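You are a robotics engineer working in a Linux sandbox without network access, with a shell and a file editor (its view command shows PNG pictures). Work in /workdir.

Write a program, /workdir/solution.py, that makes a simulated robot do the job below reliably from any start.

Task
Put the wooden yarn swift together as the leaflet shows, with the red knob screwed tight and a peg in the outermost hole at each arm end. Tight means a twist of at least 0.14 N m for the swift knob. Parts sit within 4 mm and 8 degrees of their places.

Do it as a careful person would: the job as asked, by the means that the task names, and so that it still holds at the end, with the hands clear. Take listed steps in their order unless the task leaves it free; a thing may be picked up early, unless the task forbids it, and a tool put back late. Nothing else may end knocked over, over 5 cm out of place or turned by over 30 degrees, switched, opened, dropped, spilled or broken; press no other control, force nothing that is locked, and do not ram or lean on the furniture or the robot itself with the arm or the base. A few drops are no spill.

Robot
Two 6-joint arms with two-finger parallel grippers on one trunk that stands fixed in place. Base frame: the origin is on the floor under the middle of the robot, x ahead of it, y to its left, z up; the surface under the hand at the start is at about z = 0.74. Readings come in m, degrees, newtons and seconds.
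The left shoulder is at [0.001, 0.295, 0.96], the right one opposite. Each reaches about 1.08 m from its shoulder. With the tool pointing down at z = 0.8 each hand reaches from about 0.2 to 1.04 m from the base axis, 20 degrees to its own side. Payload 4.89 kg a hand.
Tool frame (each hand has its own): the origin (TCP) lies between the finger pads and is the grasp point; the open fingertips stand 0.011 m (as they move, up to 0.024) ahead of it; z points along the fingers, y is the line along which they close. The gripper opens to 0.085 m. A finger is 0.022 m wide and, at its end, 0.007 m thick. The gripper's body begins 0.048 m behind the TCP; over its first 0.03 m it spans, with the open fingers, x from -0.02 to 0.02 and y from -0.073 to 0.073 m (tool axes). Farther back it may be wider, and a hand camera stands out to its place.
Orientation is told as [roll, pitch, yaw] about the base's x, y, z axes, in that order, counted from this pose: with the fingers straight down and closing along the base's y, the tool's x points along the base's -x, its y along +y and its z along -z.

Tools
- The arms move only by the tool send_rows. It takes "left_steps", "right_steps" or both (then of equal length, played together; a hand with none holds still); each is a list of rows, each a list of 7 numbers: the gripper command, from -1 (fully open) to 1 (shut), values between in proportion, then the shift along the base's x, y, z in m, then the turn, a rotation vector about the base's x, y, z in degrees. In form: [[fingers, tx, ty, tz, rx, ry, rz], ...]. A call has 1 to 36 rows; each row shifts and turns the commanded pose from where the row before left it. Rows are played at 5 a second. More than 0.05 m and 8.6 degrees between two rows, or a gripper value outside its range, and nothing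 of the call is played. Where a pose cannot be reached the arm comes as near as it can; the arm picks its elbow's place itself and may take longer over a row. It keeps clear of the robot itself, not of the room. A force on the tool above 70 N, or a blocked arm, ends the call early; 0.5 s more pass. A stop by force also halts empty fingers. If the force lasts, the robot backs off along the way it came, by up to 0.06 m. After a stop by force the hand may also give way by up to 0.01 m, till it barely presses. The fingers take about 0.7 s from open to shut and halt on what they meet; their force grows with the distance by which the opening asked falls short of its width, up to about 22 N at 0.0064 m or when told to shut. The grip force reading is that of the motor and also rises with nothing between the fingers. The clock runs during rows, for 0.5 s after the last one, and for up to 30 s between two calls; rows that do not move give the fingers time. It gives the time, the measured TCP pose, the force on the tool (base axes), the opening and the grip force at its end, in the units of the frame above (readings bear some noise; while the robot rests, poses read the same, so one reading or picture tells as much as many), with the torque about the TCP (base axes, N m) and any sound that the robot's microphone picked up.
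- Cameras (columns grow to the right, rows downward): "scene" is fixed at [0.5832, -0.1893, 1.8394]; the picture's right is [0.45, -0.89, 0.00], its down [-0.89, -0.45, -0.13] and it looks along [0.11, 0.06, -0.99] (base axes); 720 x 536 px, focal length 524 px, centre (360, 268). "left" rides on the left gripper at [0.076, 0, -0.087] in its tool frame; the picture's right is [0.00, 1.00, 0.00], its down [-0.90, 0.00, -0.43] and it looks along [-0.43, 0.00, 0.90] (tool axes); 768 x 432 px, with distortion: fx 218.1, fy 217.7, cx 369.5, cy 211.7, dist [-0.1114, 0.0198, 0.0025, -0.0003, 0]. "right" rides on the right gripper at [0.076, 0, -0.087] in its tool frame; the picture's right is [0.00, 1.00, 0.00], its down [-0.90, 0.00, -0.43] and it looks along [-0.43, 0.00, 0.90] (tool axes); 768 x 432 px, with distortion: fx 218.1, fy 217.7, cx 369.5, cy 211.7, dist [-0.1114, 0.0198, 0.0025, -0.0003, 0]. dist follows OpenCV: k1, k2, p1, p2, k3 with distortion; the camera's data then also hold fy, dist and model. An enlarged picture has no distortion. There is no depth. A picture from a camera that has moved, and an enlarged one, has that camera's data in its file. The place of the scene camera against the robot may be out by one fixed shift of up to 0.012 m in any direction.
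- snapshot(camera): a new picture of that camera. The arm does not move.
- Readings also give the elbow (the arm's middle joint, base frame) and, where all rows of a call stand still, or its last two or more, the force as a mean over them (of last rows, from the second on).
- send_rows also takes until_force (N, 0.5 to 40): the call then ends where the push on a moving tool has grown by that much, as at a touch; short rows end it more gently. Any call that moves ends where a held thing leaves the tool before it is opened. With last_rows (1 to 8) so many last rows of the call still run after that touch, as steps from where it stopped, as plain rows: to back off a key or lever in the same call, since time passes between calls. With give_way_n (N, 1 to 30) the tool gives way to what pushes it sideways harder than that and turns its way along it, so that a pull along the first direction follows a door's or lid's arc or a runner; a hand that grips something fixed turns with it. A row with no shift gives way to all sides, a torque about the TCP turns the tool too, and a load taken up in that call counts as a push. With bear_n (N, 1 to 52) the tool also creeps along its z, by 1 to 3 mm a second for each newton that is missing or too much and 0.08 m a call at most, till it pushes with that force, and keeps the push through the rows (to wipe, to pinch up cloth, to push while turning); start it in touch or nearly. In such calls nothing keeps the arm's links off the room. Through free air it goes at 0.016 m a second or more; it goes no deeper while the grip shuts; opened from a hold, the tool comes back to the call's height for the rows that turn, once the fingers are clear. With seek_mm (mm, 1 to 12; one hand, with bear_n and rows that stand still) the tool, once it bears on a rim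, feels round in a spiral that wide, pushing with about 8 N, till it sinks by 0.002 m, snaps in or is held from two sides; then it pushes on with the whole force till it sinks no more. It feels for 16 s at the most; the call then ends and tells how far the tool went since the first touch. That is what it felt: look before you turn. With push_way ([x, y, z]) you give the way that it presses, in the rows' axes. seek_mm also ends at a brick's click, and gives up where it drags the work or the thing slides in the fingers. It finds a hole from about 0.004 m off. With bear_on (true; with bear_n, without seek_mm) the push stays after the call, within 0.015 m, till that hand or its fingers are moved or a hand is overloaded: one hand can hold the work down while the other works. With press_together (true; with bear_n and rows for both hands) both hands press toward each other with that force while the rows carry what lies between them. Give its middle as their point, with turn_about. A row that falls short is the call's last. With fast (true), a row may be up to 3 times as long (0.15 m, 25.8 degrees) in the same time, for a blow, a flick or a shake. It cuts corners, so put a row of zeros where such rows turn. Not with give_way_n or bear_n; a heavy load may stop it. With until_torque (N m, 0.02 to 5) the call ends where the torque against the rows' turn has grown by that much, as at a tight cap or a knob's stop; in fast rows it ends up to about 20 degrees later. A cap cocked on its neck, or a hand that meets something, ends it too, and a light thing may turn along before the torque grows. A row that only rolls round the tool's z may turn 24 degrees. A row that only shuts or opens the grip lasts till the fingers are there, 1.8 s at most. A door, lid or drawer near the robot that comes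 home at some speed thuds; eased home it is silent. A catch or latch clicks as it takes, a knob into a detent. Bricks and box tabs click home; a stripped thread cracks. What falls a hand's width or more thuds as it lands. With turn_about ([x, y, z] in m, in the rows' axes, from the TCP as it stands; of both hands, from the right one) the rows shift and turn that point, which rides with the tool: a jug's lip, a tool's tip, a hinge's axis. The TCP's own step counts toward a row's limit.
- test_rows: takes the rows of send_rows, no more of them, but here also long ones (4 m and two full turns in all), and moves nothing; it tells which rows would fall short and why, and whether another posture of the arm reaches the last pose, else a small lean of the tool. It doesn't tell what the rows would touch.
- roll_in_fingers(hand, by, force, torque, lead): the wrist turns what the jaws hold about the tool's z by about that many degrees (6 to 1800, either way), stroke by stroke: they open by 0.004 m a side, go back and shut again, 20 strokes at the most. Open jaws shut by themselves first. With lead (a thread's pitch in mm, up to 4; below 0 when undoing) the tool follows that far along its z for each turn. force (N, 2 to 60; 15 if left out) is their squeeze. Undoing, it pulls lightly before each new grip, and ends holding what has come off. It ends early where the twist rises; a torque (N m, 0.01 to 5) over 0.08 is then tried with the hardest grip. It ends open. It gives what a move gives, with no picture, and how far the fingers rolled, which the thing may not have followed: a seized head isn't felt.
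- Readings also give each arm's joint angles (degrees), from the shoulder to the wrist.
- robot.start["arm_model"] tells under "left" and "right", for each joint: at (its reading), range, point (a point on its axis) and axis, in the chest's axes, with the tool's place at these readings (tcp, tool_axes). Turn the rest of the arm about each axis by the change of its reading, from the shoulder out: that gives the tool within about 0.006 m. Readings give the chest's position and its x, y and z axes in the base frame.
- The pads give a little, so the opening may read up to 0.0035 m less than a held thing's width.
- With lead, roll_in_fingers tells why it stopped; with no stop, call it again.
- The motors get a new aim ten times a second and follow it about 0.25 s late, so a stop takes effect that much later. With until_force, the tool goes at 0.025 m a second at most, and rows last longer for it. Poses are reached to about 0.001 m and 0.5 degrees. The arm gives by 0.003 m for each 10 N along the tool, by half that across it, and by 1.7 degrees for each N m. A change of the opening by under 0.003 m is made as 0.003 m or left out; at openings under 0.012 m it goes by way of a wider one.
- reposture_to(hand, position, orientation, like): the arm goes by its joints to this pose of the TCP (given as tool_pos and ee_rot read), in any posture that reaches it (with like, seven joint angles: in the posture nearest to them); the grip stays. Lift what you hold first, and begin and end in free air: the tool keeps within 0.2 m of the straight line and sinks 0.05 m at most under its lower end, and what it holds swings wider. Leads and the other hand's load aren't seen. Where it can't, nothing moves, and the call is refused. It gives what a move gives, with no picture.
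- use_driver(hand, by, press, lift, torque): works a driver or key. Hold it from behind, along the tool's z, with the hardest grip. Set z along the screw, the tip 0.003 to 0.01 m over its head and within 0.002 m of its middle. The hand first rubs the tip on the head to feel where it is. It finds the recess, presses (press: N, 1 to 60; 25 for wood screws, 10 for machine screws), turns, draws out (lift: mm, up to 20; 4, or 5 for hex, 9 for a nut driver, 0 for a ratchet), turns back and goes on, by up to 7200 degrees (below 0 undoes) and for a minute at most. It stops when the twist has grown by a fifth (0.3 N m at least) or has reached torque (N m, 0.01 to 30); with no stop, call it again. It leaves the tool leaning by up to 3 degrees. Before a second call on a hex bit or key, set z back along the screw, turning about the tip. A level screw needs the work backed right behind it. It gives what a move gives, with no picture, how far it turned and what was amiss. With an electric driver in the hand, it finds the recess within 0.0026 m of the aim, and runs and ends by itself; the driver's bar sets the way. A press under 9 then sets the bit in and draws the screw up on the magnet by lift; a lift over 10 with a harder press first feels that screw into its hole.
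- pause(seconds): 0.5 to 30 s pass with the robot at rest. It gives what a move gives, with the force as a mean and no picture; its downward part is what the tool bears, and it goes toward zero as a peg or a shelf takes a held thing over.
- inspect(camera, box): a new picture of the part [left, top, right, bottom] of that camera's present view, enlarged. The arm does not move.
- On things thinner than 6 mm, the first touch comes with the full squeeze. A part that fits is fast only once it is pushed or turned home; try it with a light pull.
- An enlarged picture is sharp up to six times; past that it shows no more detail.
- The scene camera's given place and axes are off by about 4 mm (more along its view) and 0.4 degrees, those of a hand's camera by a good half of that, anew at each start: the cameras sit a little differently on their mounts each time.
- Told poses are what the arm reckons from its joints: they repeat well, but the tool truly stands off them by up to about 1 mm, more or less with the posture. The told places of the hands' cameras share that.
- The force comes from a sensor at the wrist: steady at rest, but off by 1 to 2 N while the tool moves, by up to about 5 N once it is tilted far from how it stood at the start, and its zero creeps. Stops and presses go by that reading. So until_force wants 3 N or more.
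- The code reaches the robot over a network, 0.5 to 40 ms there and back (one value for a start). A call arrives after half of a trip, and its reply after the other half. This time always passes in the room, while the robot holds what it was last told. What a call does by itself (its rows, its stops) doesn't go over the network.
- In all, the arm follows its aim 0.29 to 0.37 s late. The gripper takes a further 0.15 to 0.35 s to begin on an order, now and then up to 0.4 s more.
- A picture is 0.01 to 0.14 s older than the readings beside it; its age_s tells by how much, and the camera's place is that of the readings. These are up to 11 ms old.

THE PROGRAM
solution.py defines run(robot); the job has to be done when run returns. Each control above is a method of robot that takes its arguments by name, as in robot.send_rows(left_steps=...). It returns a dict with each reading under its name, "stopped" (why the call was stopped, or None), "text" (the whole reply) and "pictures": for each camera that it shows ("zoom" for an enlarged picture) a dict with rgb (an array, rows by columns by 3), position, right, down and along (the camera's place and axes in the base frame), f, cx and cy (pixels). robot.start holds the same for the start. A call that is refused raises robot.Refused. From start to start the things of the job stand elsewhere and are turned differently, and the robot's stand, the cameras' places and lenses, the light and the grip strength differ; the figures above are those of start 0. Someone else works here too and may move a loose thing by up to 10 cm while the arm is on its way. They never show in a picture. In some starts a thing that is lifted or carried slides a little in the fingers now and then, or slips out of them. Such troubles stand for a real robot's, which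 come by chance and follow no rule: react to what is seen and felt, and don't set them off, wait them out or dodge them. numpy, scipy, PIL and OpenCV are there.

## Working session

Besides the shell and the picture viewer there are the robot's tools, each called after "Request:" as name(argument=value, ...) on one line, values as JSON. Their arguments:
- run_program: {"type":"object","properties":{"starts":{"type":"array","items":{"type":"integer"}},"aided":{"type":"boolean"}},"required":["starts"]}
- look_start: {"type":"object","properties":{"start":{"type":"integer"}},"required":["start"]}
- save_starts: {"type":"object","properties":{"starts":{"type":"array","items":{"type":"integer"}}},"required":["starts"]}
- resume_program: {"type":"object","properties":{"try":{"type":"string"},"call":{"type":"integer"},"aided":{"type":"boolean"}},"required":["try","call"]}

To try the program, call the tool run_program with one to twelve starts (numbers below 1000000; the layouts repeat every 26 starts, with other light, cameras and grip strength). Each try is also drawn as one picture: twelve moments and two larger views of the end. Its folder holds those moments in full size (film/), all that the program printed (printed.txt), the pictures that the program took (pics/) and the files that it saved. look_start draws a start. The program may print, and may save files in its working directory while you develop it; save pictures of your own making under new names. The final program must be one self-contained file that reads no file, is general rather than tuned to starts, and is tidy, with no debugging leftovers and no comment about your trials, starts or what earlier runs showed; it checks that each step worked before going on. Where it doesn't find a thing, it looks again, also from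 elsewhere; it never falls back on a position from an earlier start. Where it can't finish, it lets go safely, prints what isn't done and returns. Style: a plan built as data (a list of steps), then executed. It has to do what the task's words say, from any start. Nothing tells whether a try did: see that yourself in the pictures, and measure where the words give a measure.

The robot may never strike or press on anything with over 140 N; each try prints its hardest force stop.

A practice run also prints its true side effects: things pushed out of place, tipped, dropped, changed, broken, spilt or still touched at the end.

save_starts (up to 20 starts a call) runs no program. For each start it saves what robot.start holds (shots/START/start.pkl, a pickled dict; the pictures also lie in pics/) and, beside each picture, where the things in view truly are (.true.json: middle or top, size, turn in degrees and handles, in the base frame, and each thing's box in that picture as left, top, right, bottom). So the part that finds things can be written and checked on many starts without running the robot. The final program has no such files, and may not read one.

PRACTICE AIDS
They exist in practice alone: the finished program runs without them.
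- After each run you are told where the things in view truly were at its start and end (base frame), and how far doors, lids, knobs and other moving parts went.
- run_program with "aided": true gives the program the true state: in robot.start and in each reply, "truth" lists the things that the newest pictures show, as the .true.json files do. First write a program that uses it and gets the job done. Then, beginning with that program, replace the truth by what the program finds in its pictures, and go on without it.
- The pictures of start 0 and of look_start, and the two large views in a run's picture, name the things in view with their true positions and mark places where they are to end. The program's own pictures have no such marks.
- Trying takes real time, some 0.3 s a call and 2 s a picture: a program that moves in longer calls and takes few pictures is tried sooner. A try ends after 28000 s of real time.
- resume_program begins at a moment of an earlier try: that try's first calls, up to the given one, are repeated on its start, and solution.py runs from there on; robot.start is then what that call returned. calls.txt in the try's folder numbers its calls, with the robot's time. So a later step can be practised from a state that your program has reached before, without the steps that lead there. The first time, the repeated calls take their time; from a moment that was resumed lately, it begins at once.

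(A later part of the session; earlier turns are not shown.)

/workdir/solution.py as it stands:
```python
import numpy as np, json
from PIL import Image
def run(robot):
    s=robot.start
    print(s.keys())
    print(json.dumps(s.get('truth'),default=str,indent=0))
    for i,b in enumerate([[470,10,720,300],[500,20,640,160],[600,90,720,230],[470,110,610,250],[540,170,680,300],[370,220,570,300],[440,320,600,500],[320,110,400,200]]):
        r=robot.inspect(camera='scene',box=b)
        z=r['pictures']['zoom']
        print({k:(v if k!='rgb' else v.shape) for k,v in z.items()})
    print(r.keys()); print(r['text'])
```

View /workdir/scratch/a.png

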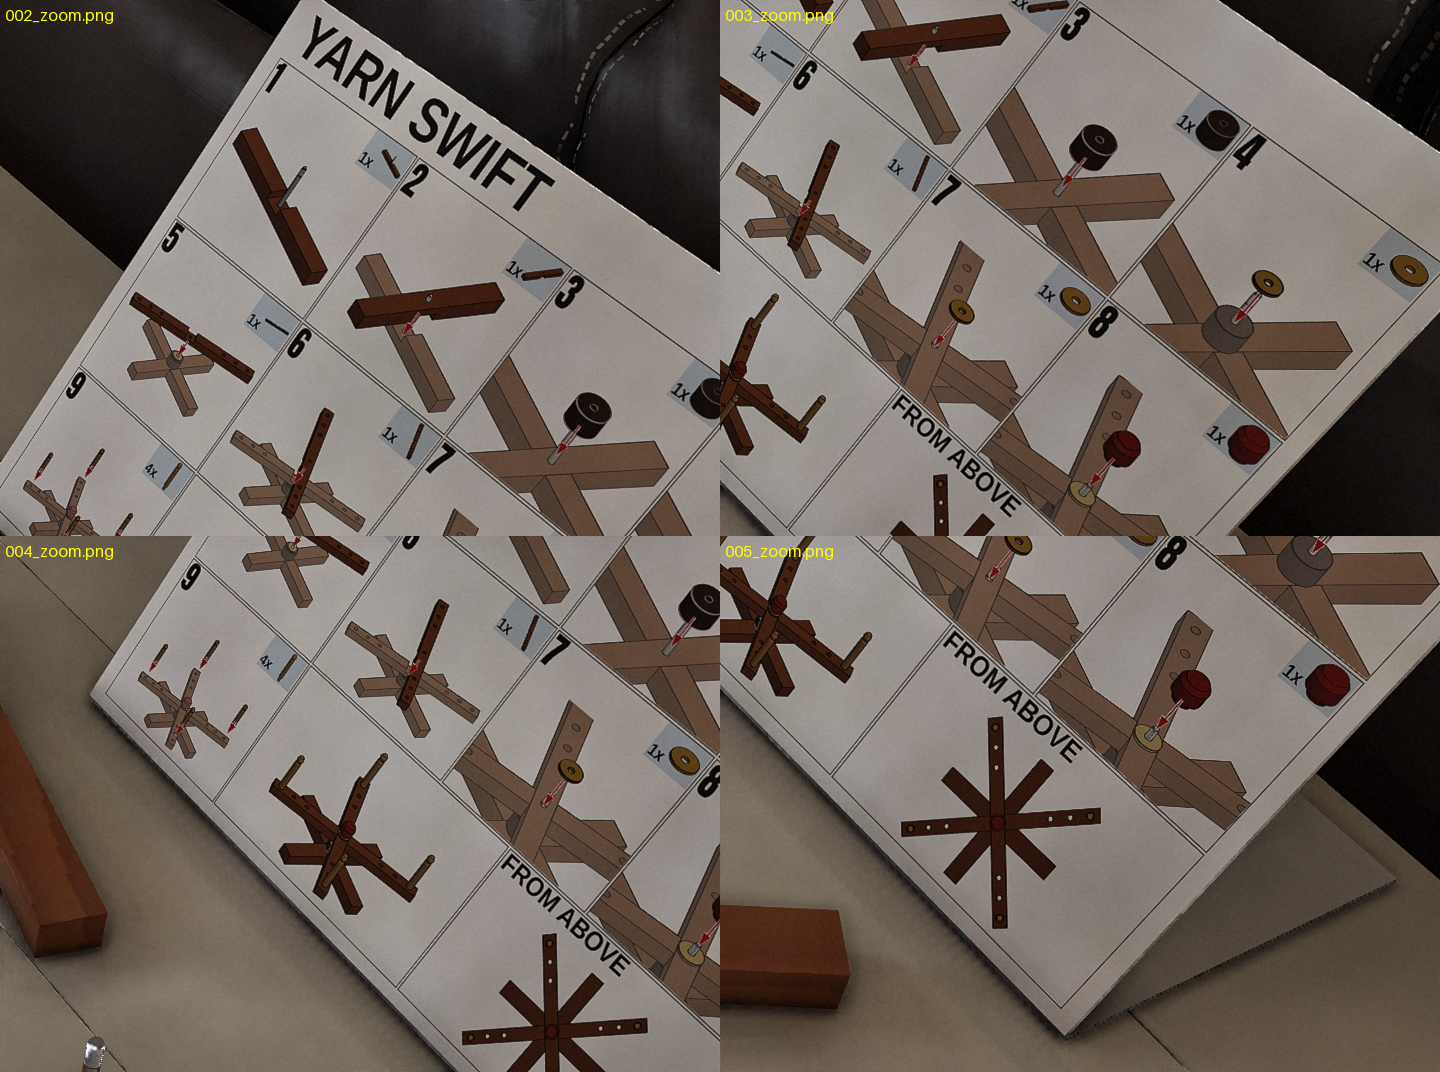

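View /workdir/scratch/b.png

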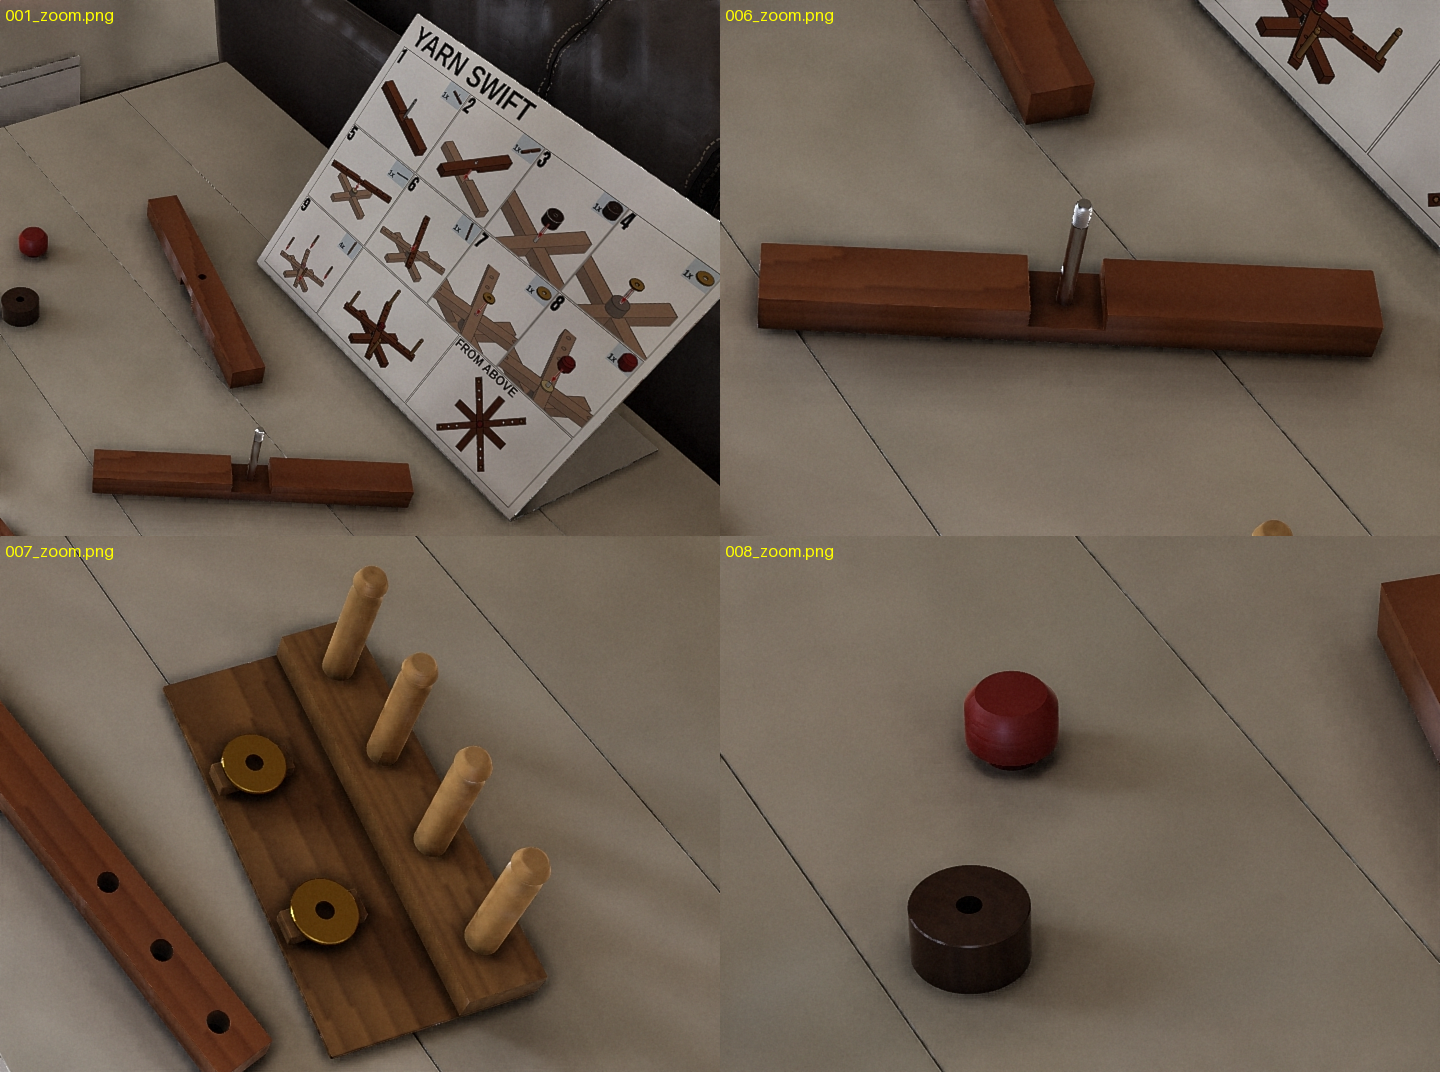

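View /workdir/scratch/m1.png

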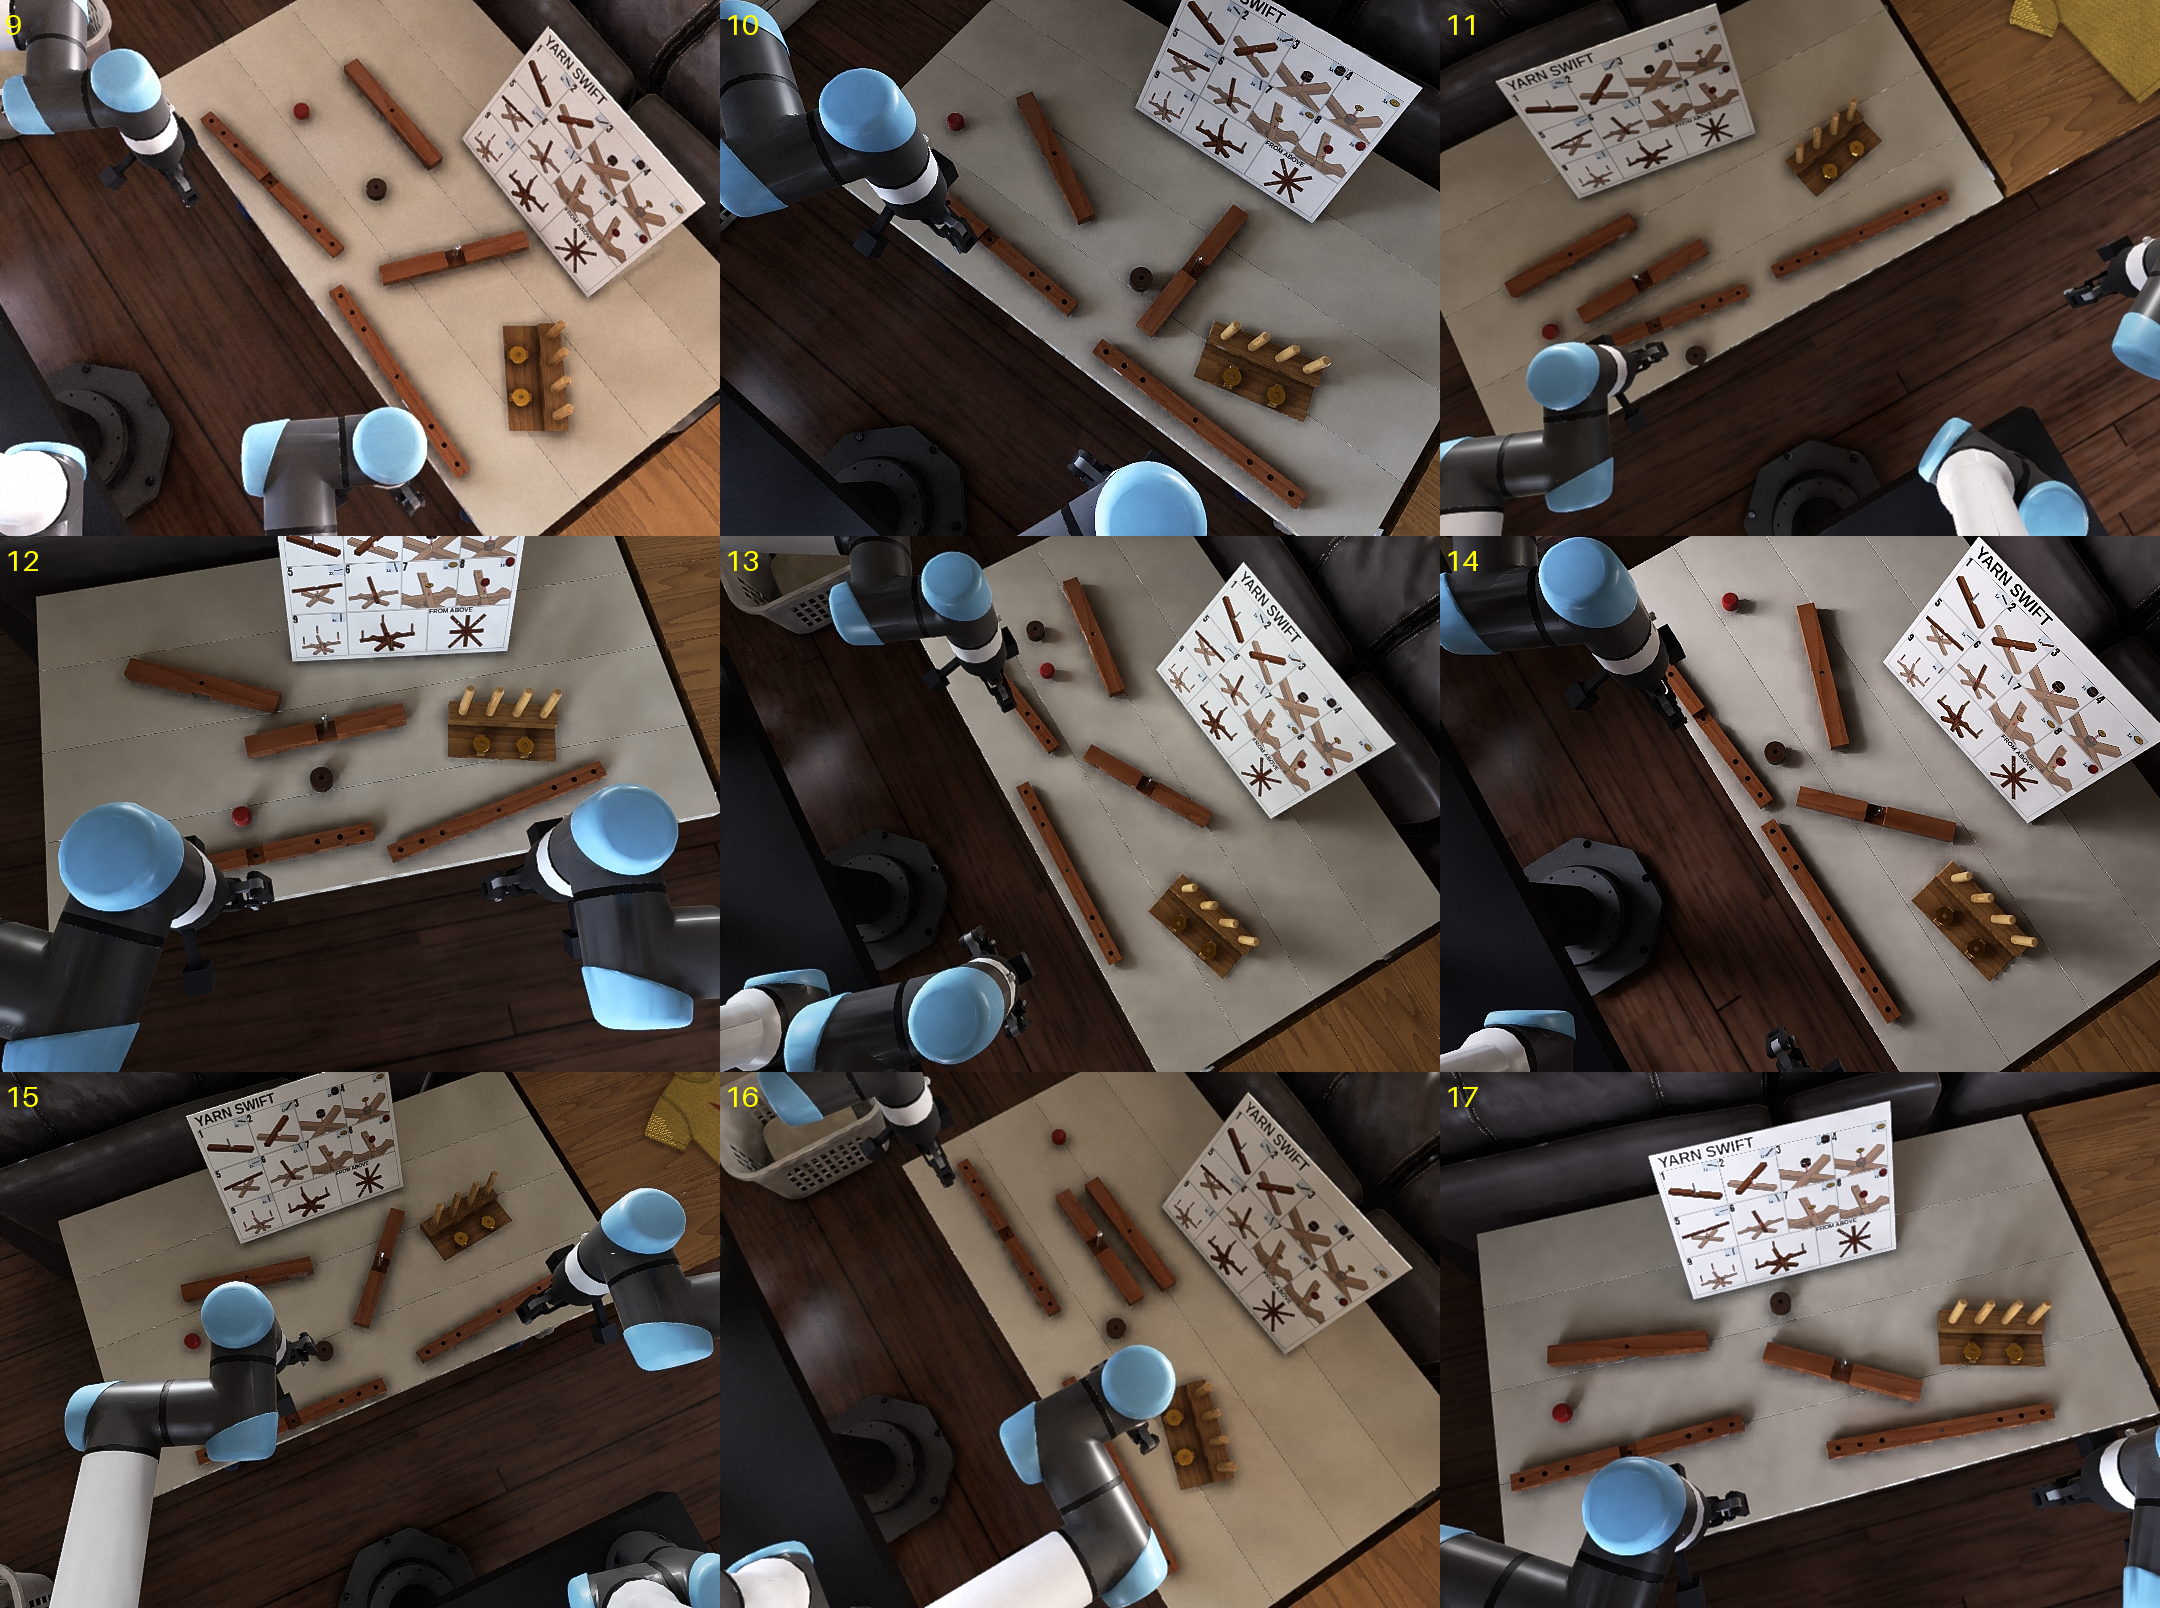

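View /workdir/scratch/m2.png

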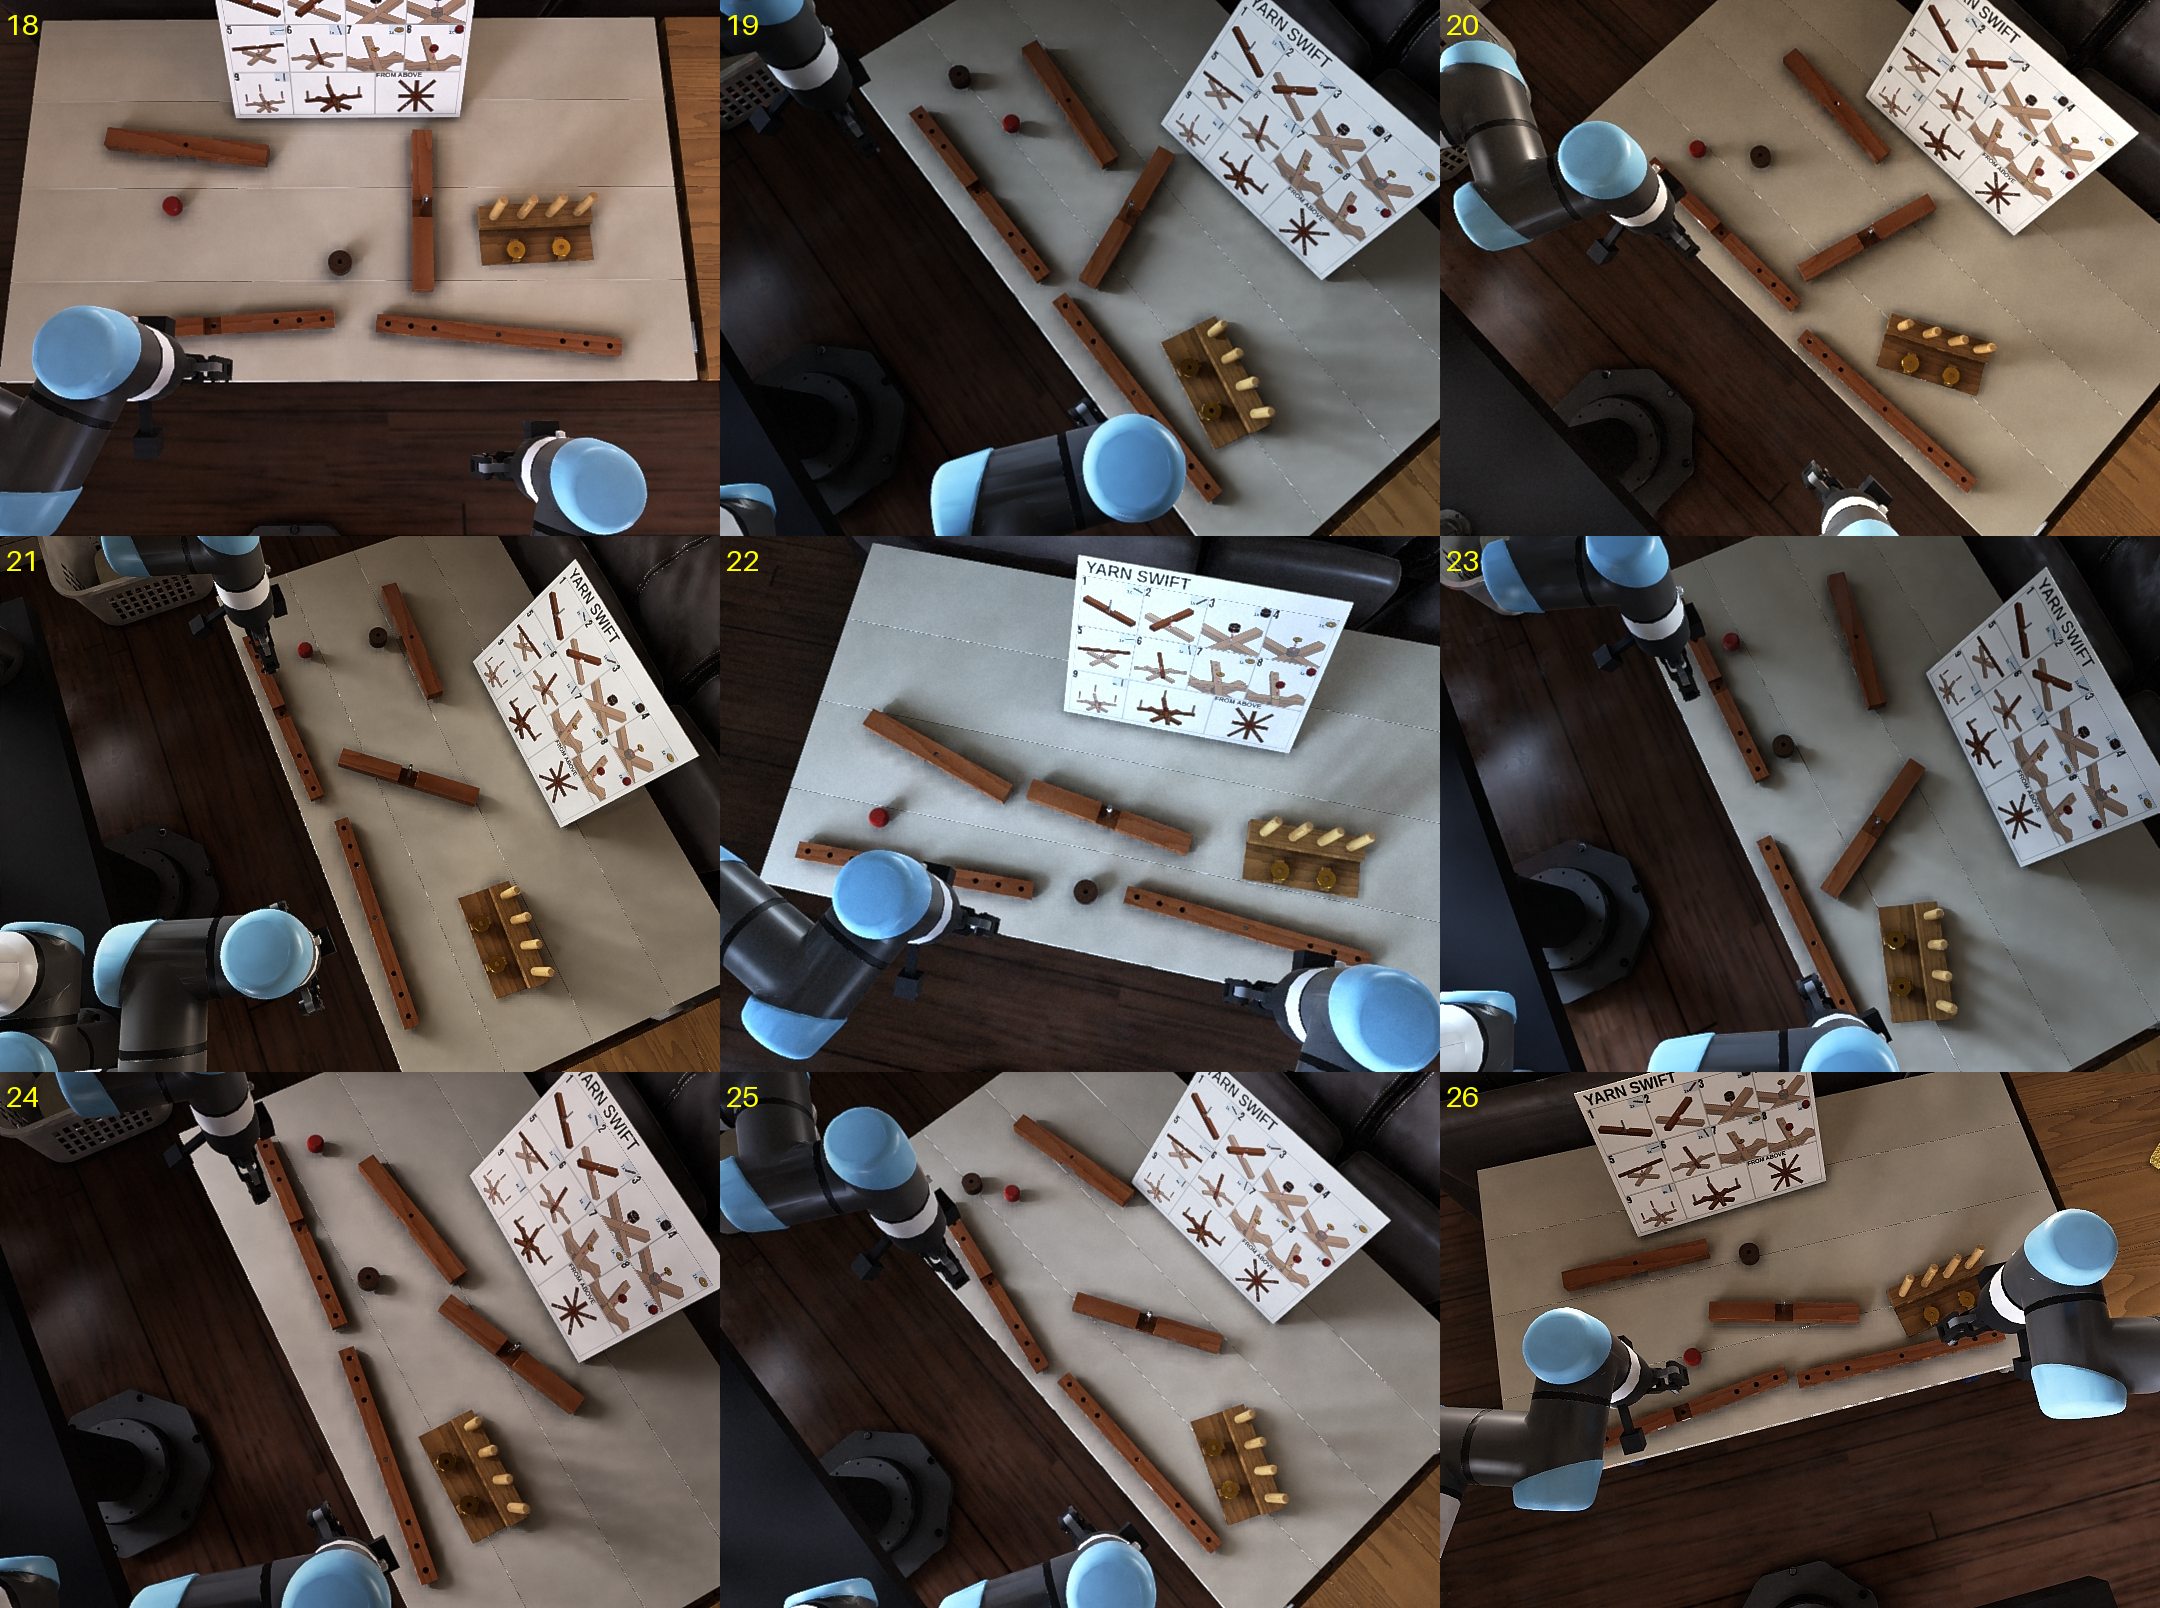

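```bash
cd /workdir; cat > scratch/common.py <<'E'
import numpy as np, cv2, json, pickle
from PIL import Image, ImageDraw
def load(path):
    d=json.load(open(path.replace('.png','.json')))
    for k in ('position','right','down','along','dist'):
        if k in d: d[k]=np.array(d[k],float)
    d['rgb']=np.array(Image.open(path).convert('RGB'))
    return d
def project(p,P):
    P=np.asarray(P,float)-p['position']
    z=P@p['along']; x=P@p['right']/z; y=P@p['down']/z
    if p.get('dist') is not None:
        k1,k2,p1,p2,k3=p['dist']; r2=x*x+y*y; g=1+k1*r2+k2*r2*r2+k3*r2**3
        x,y=x*g+2*p1*x*y+p2*(r2+2*x*x), y*g+p1*(r2+2*y*y)+2*p2*x*y
    return np.stack([p['f']*x+p['cx'],p.get('fy',p['f'])*y+p['cy']],-1)
def ray(p,uv):
    uv=np.asarray(uv,float)
    x=(uv[...,0]-p['cx'])/p['f']; y=(uv[...,1]-p['cy'])/p.get('fy',p['f'])
    if p.get('dist') is not None:
        k1,k2,p1,p2,k3=p['dist']; x0,y0=x,y
        for _ in range(20):
            r2=x*x+y*y; g=1+k1*r2+k2*r2*r2+k3*r2**3
            x,y=(x0-2*p1*x*y-p2*(r2+2*x*x))/g,(y0-p1*(r2+2*y*y)-2*p2*x*y)/g
    return x[...,None]*p['right']+y[...,None]*p['down']+p['along']
def onplane(p,uv,z):
    d=ray(p,uv); t=(z-p['position'][2])/d[...,2]
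    return p['position']+t[...,None]*d
def ortho(p,z,x0,x1,y0,y1,res):
    X,Y=np.meshgrid(np.arange(x1,x0,-res),np.arange(y1,y0,-res),indexing='ij')
    uv=project(p,np.stack([X,Y,np.full_like(X,z)],-1)).astype(np.float32)
    return cv2.remap(p['rgb'],uv[...,0],uv[...,1],cv2.INTER_LINEAR)
E
cat > scratch/orth.py <<'E'
import sys; sys.path.insert(0,'scratch')
from common import *
def sheet(ss,name):
    ims=[]
    for s in ss:
        p=load(f'shots/{s}/pics/000_scene.png')
        o=ortho(p,0.76,0.3,1.1,-0.75,0.55,0.0025)
        for x in np.arange(0.3,1.1,0.1):
            r=int((1.1-x)/0.0025); cv2.line(o,(0,r),(520,r),(0,120,0),1); cv2.putText(o,f'{x:.1f}',(0,r),0,0.35,(255,255,0))
        for y in np.arange(-0.7,0.55,0.1):
            c=int((0.55-y)/0.0025); cv2.line(o,(c,0),(c,320),(0,120,0),1); cv2.putText(o,f'{y:.1f}',(c,10),0,0.35,(255,255,0))
        cv2.putText(o,str(s),(30,40),0,0.8,(0,255,255),2)
        ims.append(o[:320,:520])
    while len(ims)%3: ims.append(ims[0]*0)
    Image.fromarray(np.vstack([np.hstack(ims[i:i+3]) for i in range(0,len(ims),3)])).save(name)
sheet([0,26,1,27,2,28,7,33,11,37,16,18],'scratch/a.png')
E
python3 scratch/orth.py; python3 -c "
import pickle
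for s in range(40):
    d=pickle.load(open(f'shots/{s}/start.pkl','rb'))
    print(s,d['left_tool_pos'],d['right_tool_pos'],d['left_ee_rot'],d['chest position'],d['pictures']['scene']['position'],d['pictures']['scene']['f'],d['pictures']['left']['f'],d['pictures']['right']['f'])
"
```

```text
0 [0.5588, 0.0379, 1.048] [0.554, -0.4666, 0.9873] [0.0, 0.0, 0.0] [-0.0001, 0.0001, 0.9601] [ 0.5832 -0.1893  1.8394] 524.0 218.1 218.1
1 [0.617, 0.0135, 1.0033] [0.584, -0.4996, 0.9949] [0.0, 0.0, 0.0] [0.0001, 0.0001, 0.9601] [ 0.5306 -0.0372  1.9013] 555.9 218.1 218.1
2 [0.6424, 0.0782, 1.0124] [0.4118, -0.4533, 0.9907] [0.0, 0.0, 0.1] [0.0002, 0.0001, 0.9602] [ 0.5344 -0.1605  1.8635] 616.8 218.1 218.1
3 [0.5598, 0.0046, 1.0588] [0.5156, -0.5899, 1.0534] [0.0, 0.0, 0.0] [-0.0003, 0.0, 0.9599] [ 0.5982 -0.3027  1.8789] 663.9 218.1 218.1
4 [0.5519, 0.0991, 1.022] [0.4526, -0.4098, 1.0525] [-0.1, -0.1, 0.1] [-0.0001, -0.0002, 0.9599] [ 0.4009 -0.7248  1.5582] 583.4 218.1 218.1
5 [0.6652, 0.0338, 1.0002] [0.4605, -0.3746, 1.0153] [0.0, 0.0, 0.1] [0.0001, 0.0001, 0.9599] [ 0.3777 -0.5117  2.1356] 698.0 218.1 218.1
6 [0.5954, 0.0336, 1.0144] [0.5049, -0.4568, 1.0062] [0.0, 0.0, 0.1] [-0.0002, 0.0001, 0.9601] [ 0.6091 -0.0858  1.79  ] 598.3 218.1 218.1
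7 [0.5353, 0.1662, 1.0261] [0.5612, -0.3505, 1.0259] [0.0, 0.0, 0.0] [-0.0, 0.0001, 0.9602] [ 0.3819 -0.1641  2.1572] 736.3 218.1 218.1
8 [0.5513, 0.0987, 1.0474] [0.5089, -0.4728, 1.0565] [0.0, 0.1, 0.1] [0.0001, 0.0001, 0.9601] [0.7218 0.1447 1.7918] 491.1 218.1 218.1
9 [0.5604, -0.0109, 1.0427] [0.5652, -0.5699, 1.0595] [0.0, 0.0, 0.0] [0.0001, 0.0001, 0.9601] [ 0.4964 -0.6187  2.115 ] 736.3 218.1 218.1
10 [0.5604, -0.0208, 1.0487] [0.4355, -0.4312, 1.0778] [0.0, 0.0, 0.1] [-0.0001, 0.0001, 0.96] [ 0.4348 -0.3826  1.8109] 596.4 218.1 218.1
11 [0.5925, 0.0648, 0.9859] [0.3486, -0.6775, 1.0298] [0.0, 0.0, 0.0] [-0.0001, -0.0, 0.9601] [ 0.4707 -0.1948  1.9341] 553.3 218.1 218.1
12 [0.5592, 0.0361, 1.082] [0.5216, -0.3498, 1.0163] [0.0, 0.0, 0.0] [0.0, -0.0001, 0.9599] [ 0.4456 -0.1185  1.7721] 596.1 218.1 218.1
13 [0.6457, 0.0395, 1.0047] [0.4482, -0.395, 1.0812] [0.0, 0.0, 0.1] [0.0001, -0.0001, 0.9599] [ 0.5829 -0.3593  1.8396] 515.7 218.1 218.1
14 [0.5601, 0.0293, 1.0581] [0.4632, -0.508, 1.0442] [0.0, 0.0, 0.1] [0.0001, -0.0001, 0.96] [ 0.5614 -0.3312  1.826 ] 571.2 218.1 218.1
15 [0.6435, 0.0668, 1.0069] [0.5552, -0.3886, 1.0419] [0.0, 0.0, 0.0] [0.0001, 0.0, 0.9602] [0.4214 0.008  1.8172] 495.0 218.1 218.1
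16 [0.6176, 0.2252, 0.9993] [0.6584, -0.3192, 1.0055] [0.0, 0.0, 0.0] [-0.0, 0.0002, 0.9599] [ 0.5487 -0.374   1.8354] 529.9 218.1 218.1
17 [0.5596, -0.0321, 1.0693] [0.4792, -0.5173, 1.0431] [0.0, 0.0, 0.0] [0.0002, 0.0001, 0.96] [ 0.4782 -0.1534  1.8573] 611.5 218.1 218.1
18 [0.559, 0.0421, 1.0505] [0.4468, -0.3923, 0.9896] [0.0, 0.0, 0.0] [0.0001, -0.0001, 0.96] [ 0.4973 -0.1838  1.8706] 643.6 218.1 218.1
19 [0.5563, 0.0693, 1.0307] [0.5741, -0.5025, 1.043] [0.0, -0.1, 0.1] [0.0001, -0.0, 0.9601] [ 0.5491 -0.465   1.7974] 602.2 218.1 218.1
20 [0.5586, 0.0482, 1.0278] [0.4633, -0.4128, 1.0221] [0.0, 0.0, 0.1] [-0.0001, -0.0001, 0.96] [ 0.5528 -0.2415  1.8485] 563.5 218.1 218.1
21 [0.6057, 0.0903, 1.0084] [0.4893, -0.4234, 1.054] [0.0, 0.0, 0.0] [-0.0001, -0.0, 0.9598] [ 0.555  -0.4616  1.8307] 540.8 218.1 218.1
22 [0.5589, 0.0348, 1.0319] [0.5456, -0.3799, 1.0875] [0.0, 0.0, 0.0] [-0.0, 0.0002, 0.9599] [ 0.522  -0.1539  1.8787] 653.1 218.1 218.1
23 [0.5925, 0.0764, 1.0081] [0.5719, -0.4816, 1.075] [0.0, 0.0, 0.1] [-0.0002, 0.0001, 0.9599] [ 0.5757 -0.3666  1.8285] 588.7 218.1 218.1
24 [0.6362, 0.1423, 0.989] [0.5293, -0.4203, 1.0599] [0.0, 0.1, 0.2] [-0.0, 0.0001, 0.9601] [ 0.5812 -0.3625  1.787 ] 586.5 218.1 218.1
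25 [0.5598, 0.0128, 1.0794] [0.471, -0.4488, 1.0454] [-0.1, 0.0, 0.1] [0.0, 0.0, 0.9598] [ 0.5064 -0.3595  1.8528] 576.3 218.1 218.1
26 [0.6236, 0.1059, 1.0041] [0.5879, -0.3926, 1.0417] [0.0, 0.0, 0.0] [0.0001, -0.0002, 0.9598] [ 0.4357 -0.076   1.808 ] 550.3 218.1 218.1
27 [0.5551, 0.0782, 1.0628] [0.4541, -0.3953, 1.0646] [0.0, 0.0, 0.0] [-0.0001, 0.0, 0.9597] [0.3693 0.1779 2.183 ] 736.3 218.1 218.1
28 [0.5597, 0.0224, 1.0552] [0.59, -0.4573, 1.0051] [0.0, 0.0, 0.0] [-0.0, -0.0001, 0.96] [ 0.5178 -0.2278  1.8598] 703.7 218.1 218.1
29 [0.5587, 0.039, 1.0357] [0.4073, -0.4667, 1.0317] [0.0, 0.0, 0.1] [0.0001, 0.0, 0.9599] [ 0.5491 -0.347   1.8716] 640.3 218.1 218.1
30 [0.6369, 0.0925, 0.9917] [0.4992, -0.3485, 1.0598] [0.0, 0.0, 0.0] [-0.0, -0.0, 0.96] [ 0.481  -0.4091  1.7766] 589.2 218.1 218.1
31 [0.6397, 0.1191, 1.0137] [0.5177, -0.44, 1.0111] [0.0, 0.0, 0.1] [0.0001, -0.0001, 0.9601] [ 0.2693 -0.9537  1.8596] 715.4 218.1 218.1
32 [0.5472, 0.123, 0.9993] [0.517, -0.4585, 0.9922] [0.0, 0.0, 0.1] [0.0, 0.0001, 0.96] [ 0.4606 -0.0933  1.7487] 641.2 218.1 218.1
33 [0.5426, 0.1412, 1.0238] [0.5982, -0.3707, 1.0046] [0.0, 0.0, 0.0] [-0.0, -0.0002, 0.96] [0.2439 0.9647 2.0798] 736.3 218.1 218.1
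34 [0.5577, 0.058, 1.0809] [0.4648, -0.4028, 1.0854] [0.0, 0.0, 0.0] [-0.0001, -0.0001, 0.9602] [ 0.6016 -0.2192  1.8408] 586.8 218.1 218.1
35 [0.5564, 0.0615, 1.0834] [0.4167, -0.4728, 1.0749] [0.0, 0.1, 0.0] [0.0, -0.0002, 0.9599] [ 0.6086 -0.4398  1.8205] 606.6 218.1 218.1
36 [0.5601, -0.0235, 1.0446] [0.4443, -0.4599, 1.0735] [0.0, 0.0, 0.1] [0.0, 0.0003, 0.9602] [ 0.5685 -0.5607  1.7927] 531.7 218.1 218.1
37 [0.5501, 0.1052, 1.0734] [0.3496, -0.6771, 1.0552] [0.0, 0.0, 0.0] [-0.0001, 0.0001, 0.9599] [ 0.4568 -0.3322  1.9264] 733.2 218.1 218.1
38 [0.5451, 0.1317, 1.0394] [0.5802, -0.4005, 1.0909] [0.0, 0.0, 0.0] [0.0002, 0.0001, 0.96] [0.5848 0.0966 1.77  ] 518.6 218.1 218.1
39 [0.5601, 0.0129, 1.0901] [0.5559, -0.5347, 1.0321] [0.0, 0.0, 0.0] [0.0, 0.0, 0.9599] [ 0.5313 -0.1049  1.8639] 639.4 218.1 218.1
```

View /workdir/scratch/a.png

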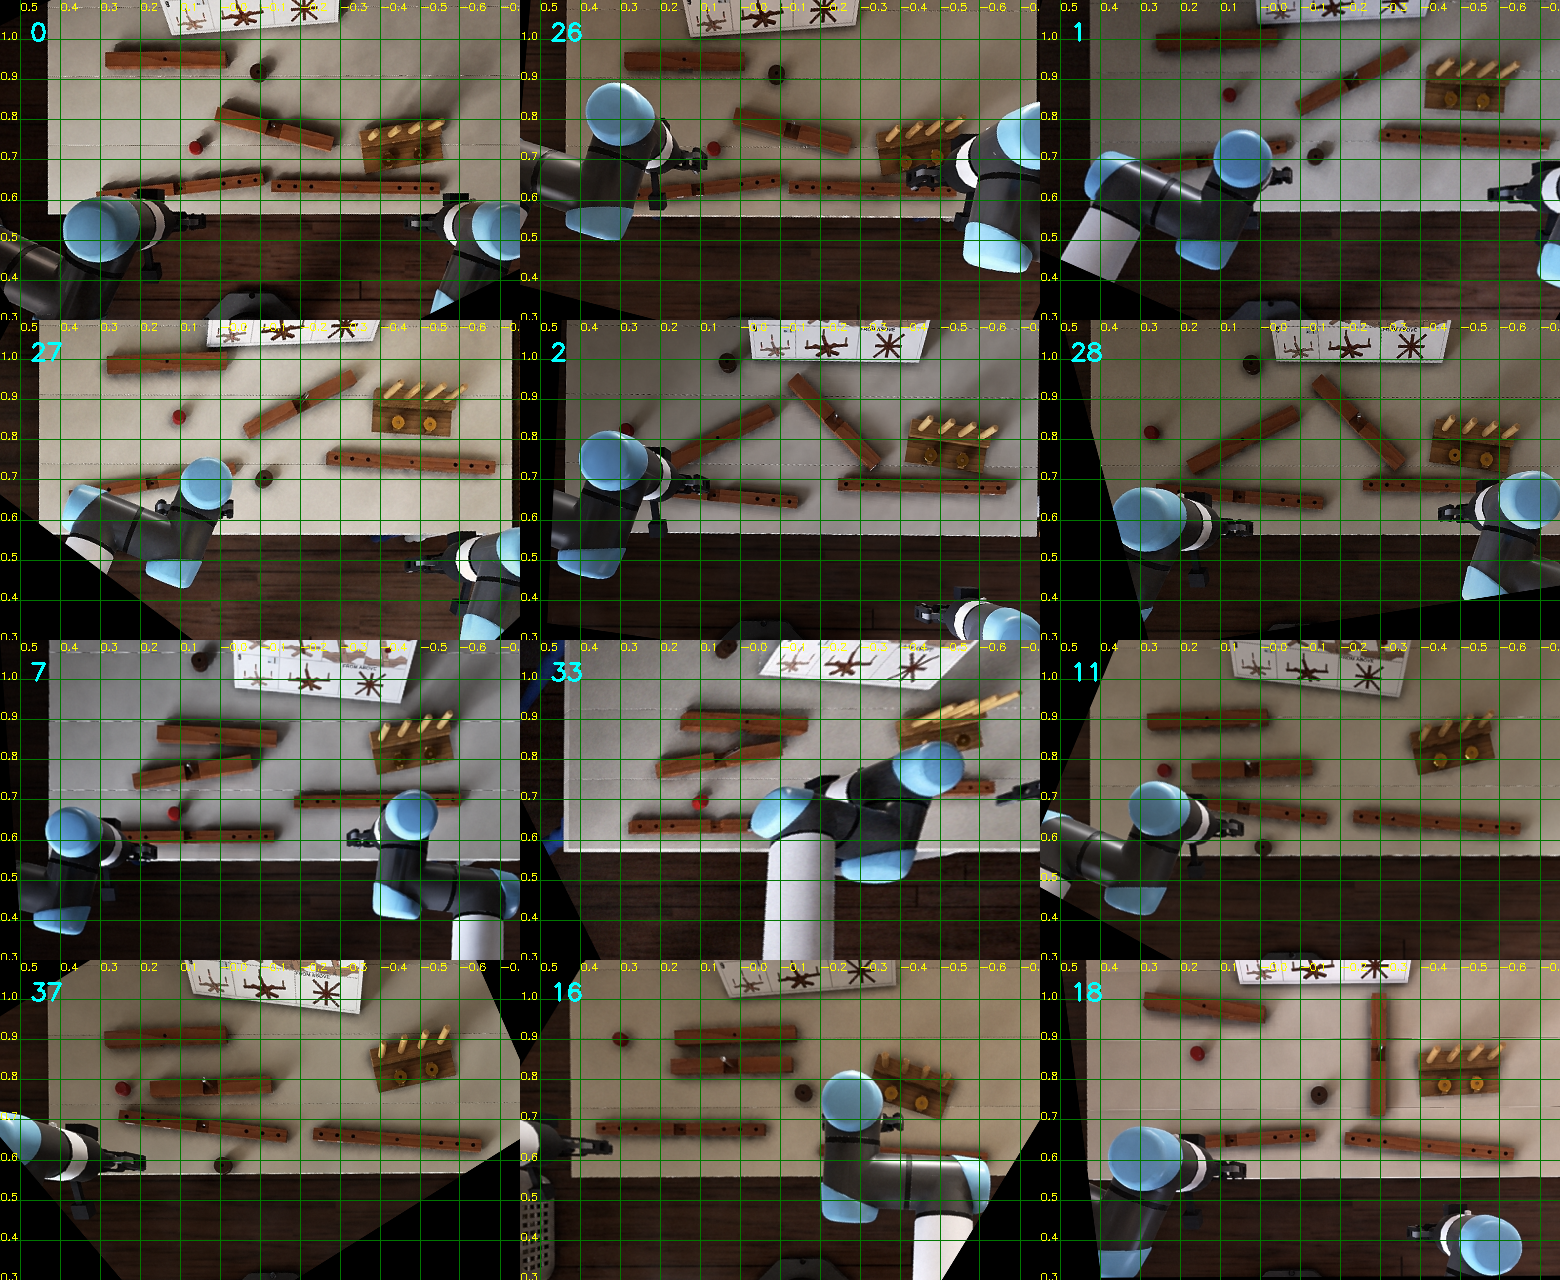

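```bash
cd /workdir; cat > scratch/lib0.py <<'E'
import numpy as np, json, time
from scipy.spatial.transform import Rotation as Rot
DOWN=np.diag([-1.,1,-1])
def rpy(a): return Rot.from_euler('xyz',a,degrees=True).as_matrix()@DOWN
def tool(yaw,tilt=0):
    return Rot.from_euler('z',yaw,degrees=True).as_matrix()@Rot.from_euler('y',-tilt,degrees=True).as_matrix()@DOWN
class B:
    def __init__(s,robot):
        s.r=robot; s.s=robot.start; s.g={'left':-1,'right':-1}
    def call(s,name,**k):
        t=time.time(); r=getattr(s.r,name)(**k)
        if 'left_tool_pos' in r: s.s=r
        return r
    def pose(s,h): return np.array(s.s[h+'_tool_pos']),rpy(s.s[h+'_ee_rot'])
    def rows(s,h,p,R,step=0.04,turn=8):
        p0,R0=s.pose(h); d=np.array(p)-p0; w=Rot.from_matrix(R@R0.T).as_rotvec(degrees=True)
        n=int(max(1,np.ceil(np.linalg.norm(d)/step),np.ceil(np.linalg.norm(w)/turn)))
        return [[s.g[h],*(d/n),*(w/n)]]*n
    def go(s,h,p,R,step=0.04,**k):
        rows=[[float(x) for x in r] for r in s.rows(h,p,R,step)]
        for i in range(0,len(rows),36):
            r=s.call('send_rows',**{h+'_steps':rows[i:i+36]},**k)
        p1,R1=s.pose(h)
        print(h,'go',np.round(p,4),'err mm',np.round((p1-p)*1000,1),'deg',np.round(Rot.from_matrix(R1@R.T).as_rotvec(degrees=True),2),r['stopped'],'t',r['t'],list(r.get('pictures',{})),'F',r[h+'_force'])
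        return r
    def grip(s,h,g):
        s.g[h]=g
        return s.call('send_rows',**{h+'_steps':[[g,0,0,0,0,0,0]]})
    def zoom(s,h,P,size):
        ""
        p,R=s.pose(h)
        c=R.T@(np.array(P)-p)-np.array([0.076,0,-0.087])
        z=c@[-0.431,0,0.902]; x=c[1]/z; y=c@[-0.902,0,-0.431]/z
        r2=x*x+y*y; g=1-0.1114*r2+0.0198*r2*r2
        u,v=369.5+218*x*g,211.7+218*y*g
        w=size/z*218/2
        box=[int(max(0,u-w)),int(max(0,v-w*0.5625)),int(min(768,u+w)),int(min(432,v+w*0.5625))]
        r=s.r.inspect(camera=h,box=box)
        q=r['pictures']['zoom']
        print('zoom',box,q['rgb'].shape,q['f'],q['cx'],q['cy'],q['position'],q['along'],q.get('age_s'))
        return q
E
cat scratch/lib0.py > solution.py; cat >> solution.py <<'E'
def run(robot):
    b=B(robot)
    t=time.time()
    r=b.go('left',[0.62,0.1,0.90],tool(0)); print(r['text']); print(time.time()-t)
    r=b.call('pause',seconds=0.5); print(r['text'])
    r=robot.snapshot(camera='left'); print(r['text'])
    P=[0.78,-0.13,0.78]
    b.go('left',[0.6,0.3,0.95],tool(0))
    for yaw,tilt,d in [(0,0,0.1),(45,0,0.1),(90,0,0.1),(-45,0,0.1),(-90,0,0.1),(-90,0,0.07),(0,30,0.08),(20,45,0.08)]:
        R=tool(yaw,tilt)
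        b.go('right',np.array(P)-R[:,2]*d+[0,0,0.02],R)
        b.call('pause',seconds=0.5)
        print(b.s['right_tool_pos'],b.s['right_ee_rot'],b.s['right_joint angles'])
        robot.snapshot(camera='right')
        b.zoom('right',P,0.12)
    print(robot.test_rows(right_steps=[[-1,0.3,0,0,0,0,0]])['text'])
E
```

```text
(no output)
```

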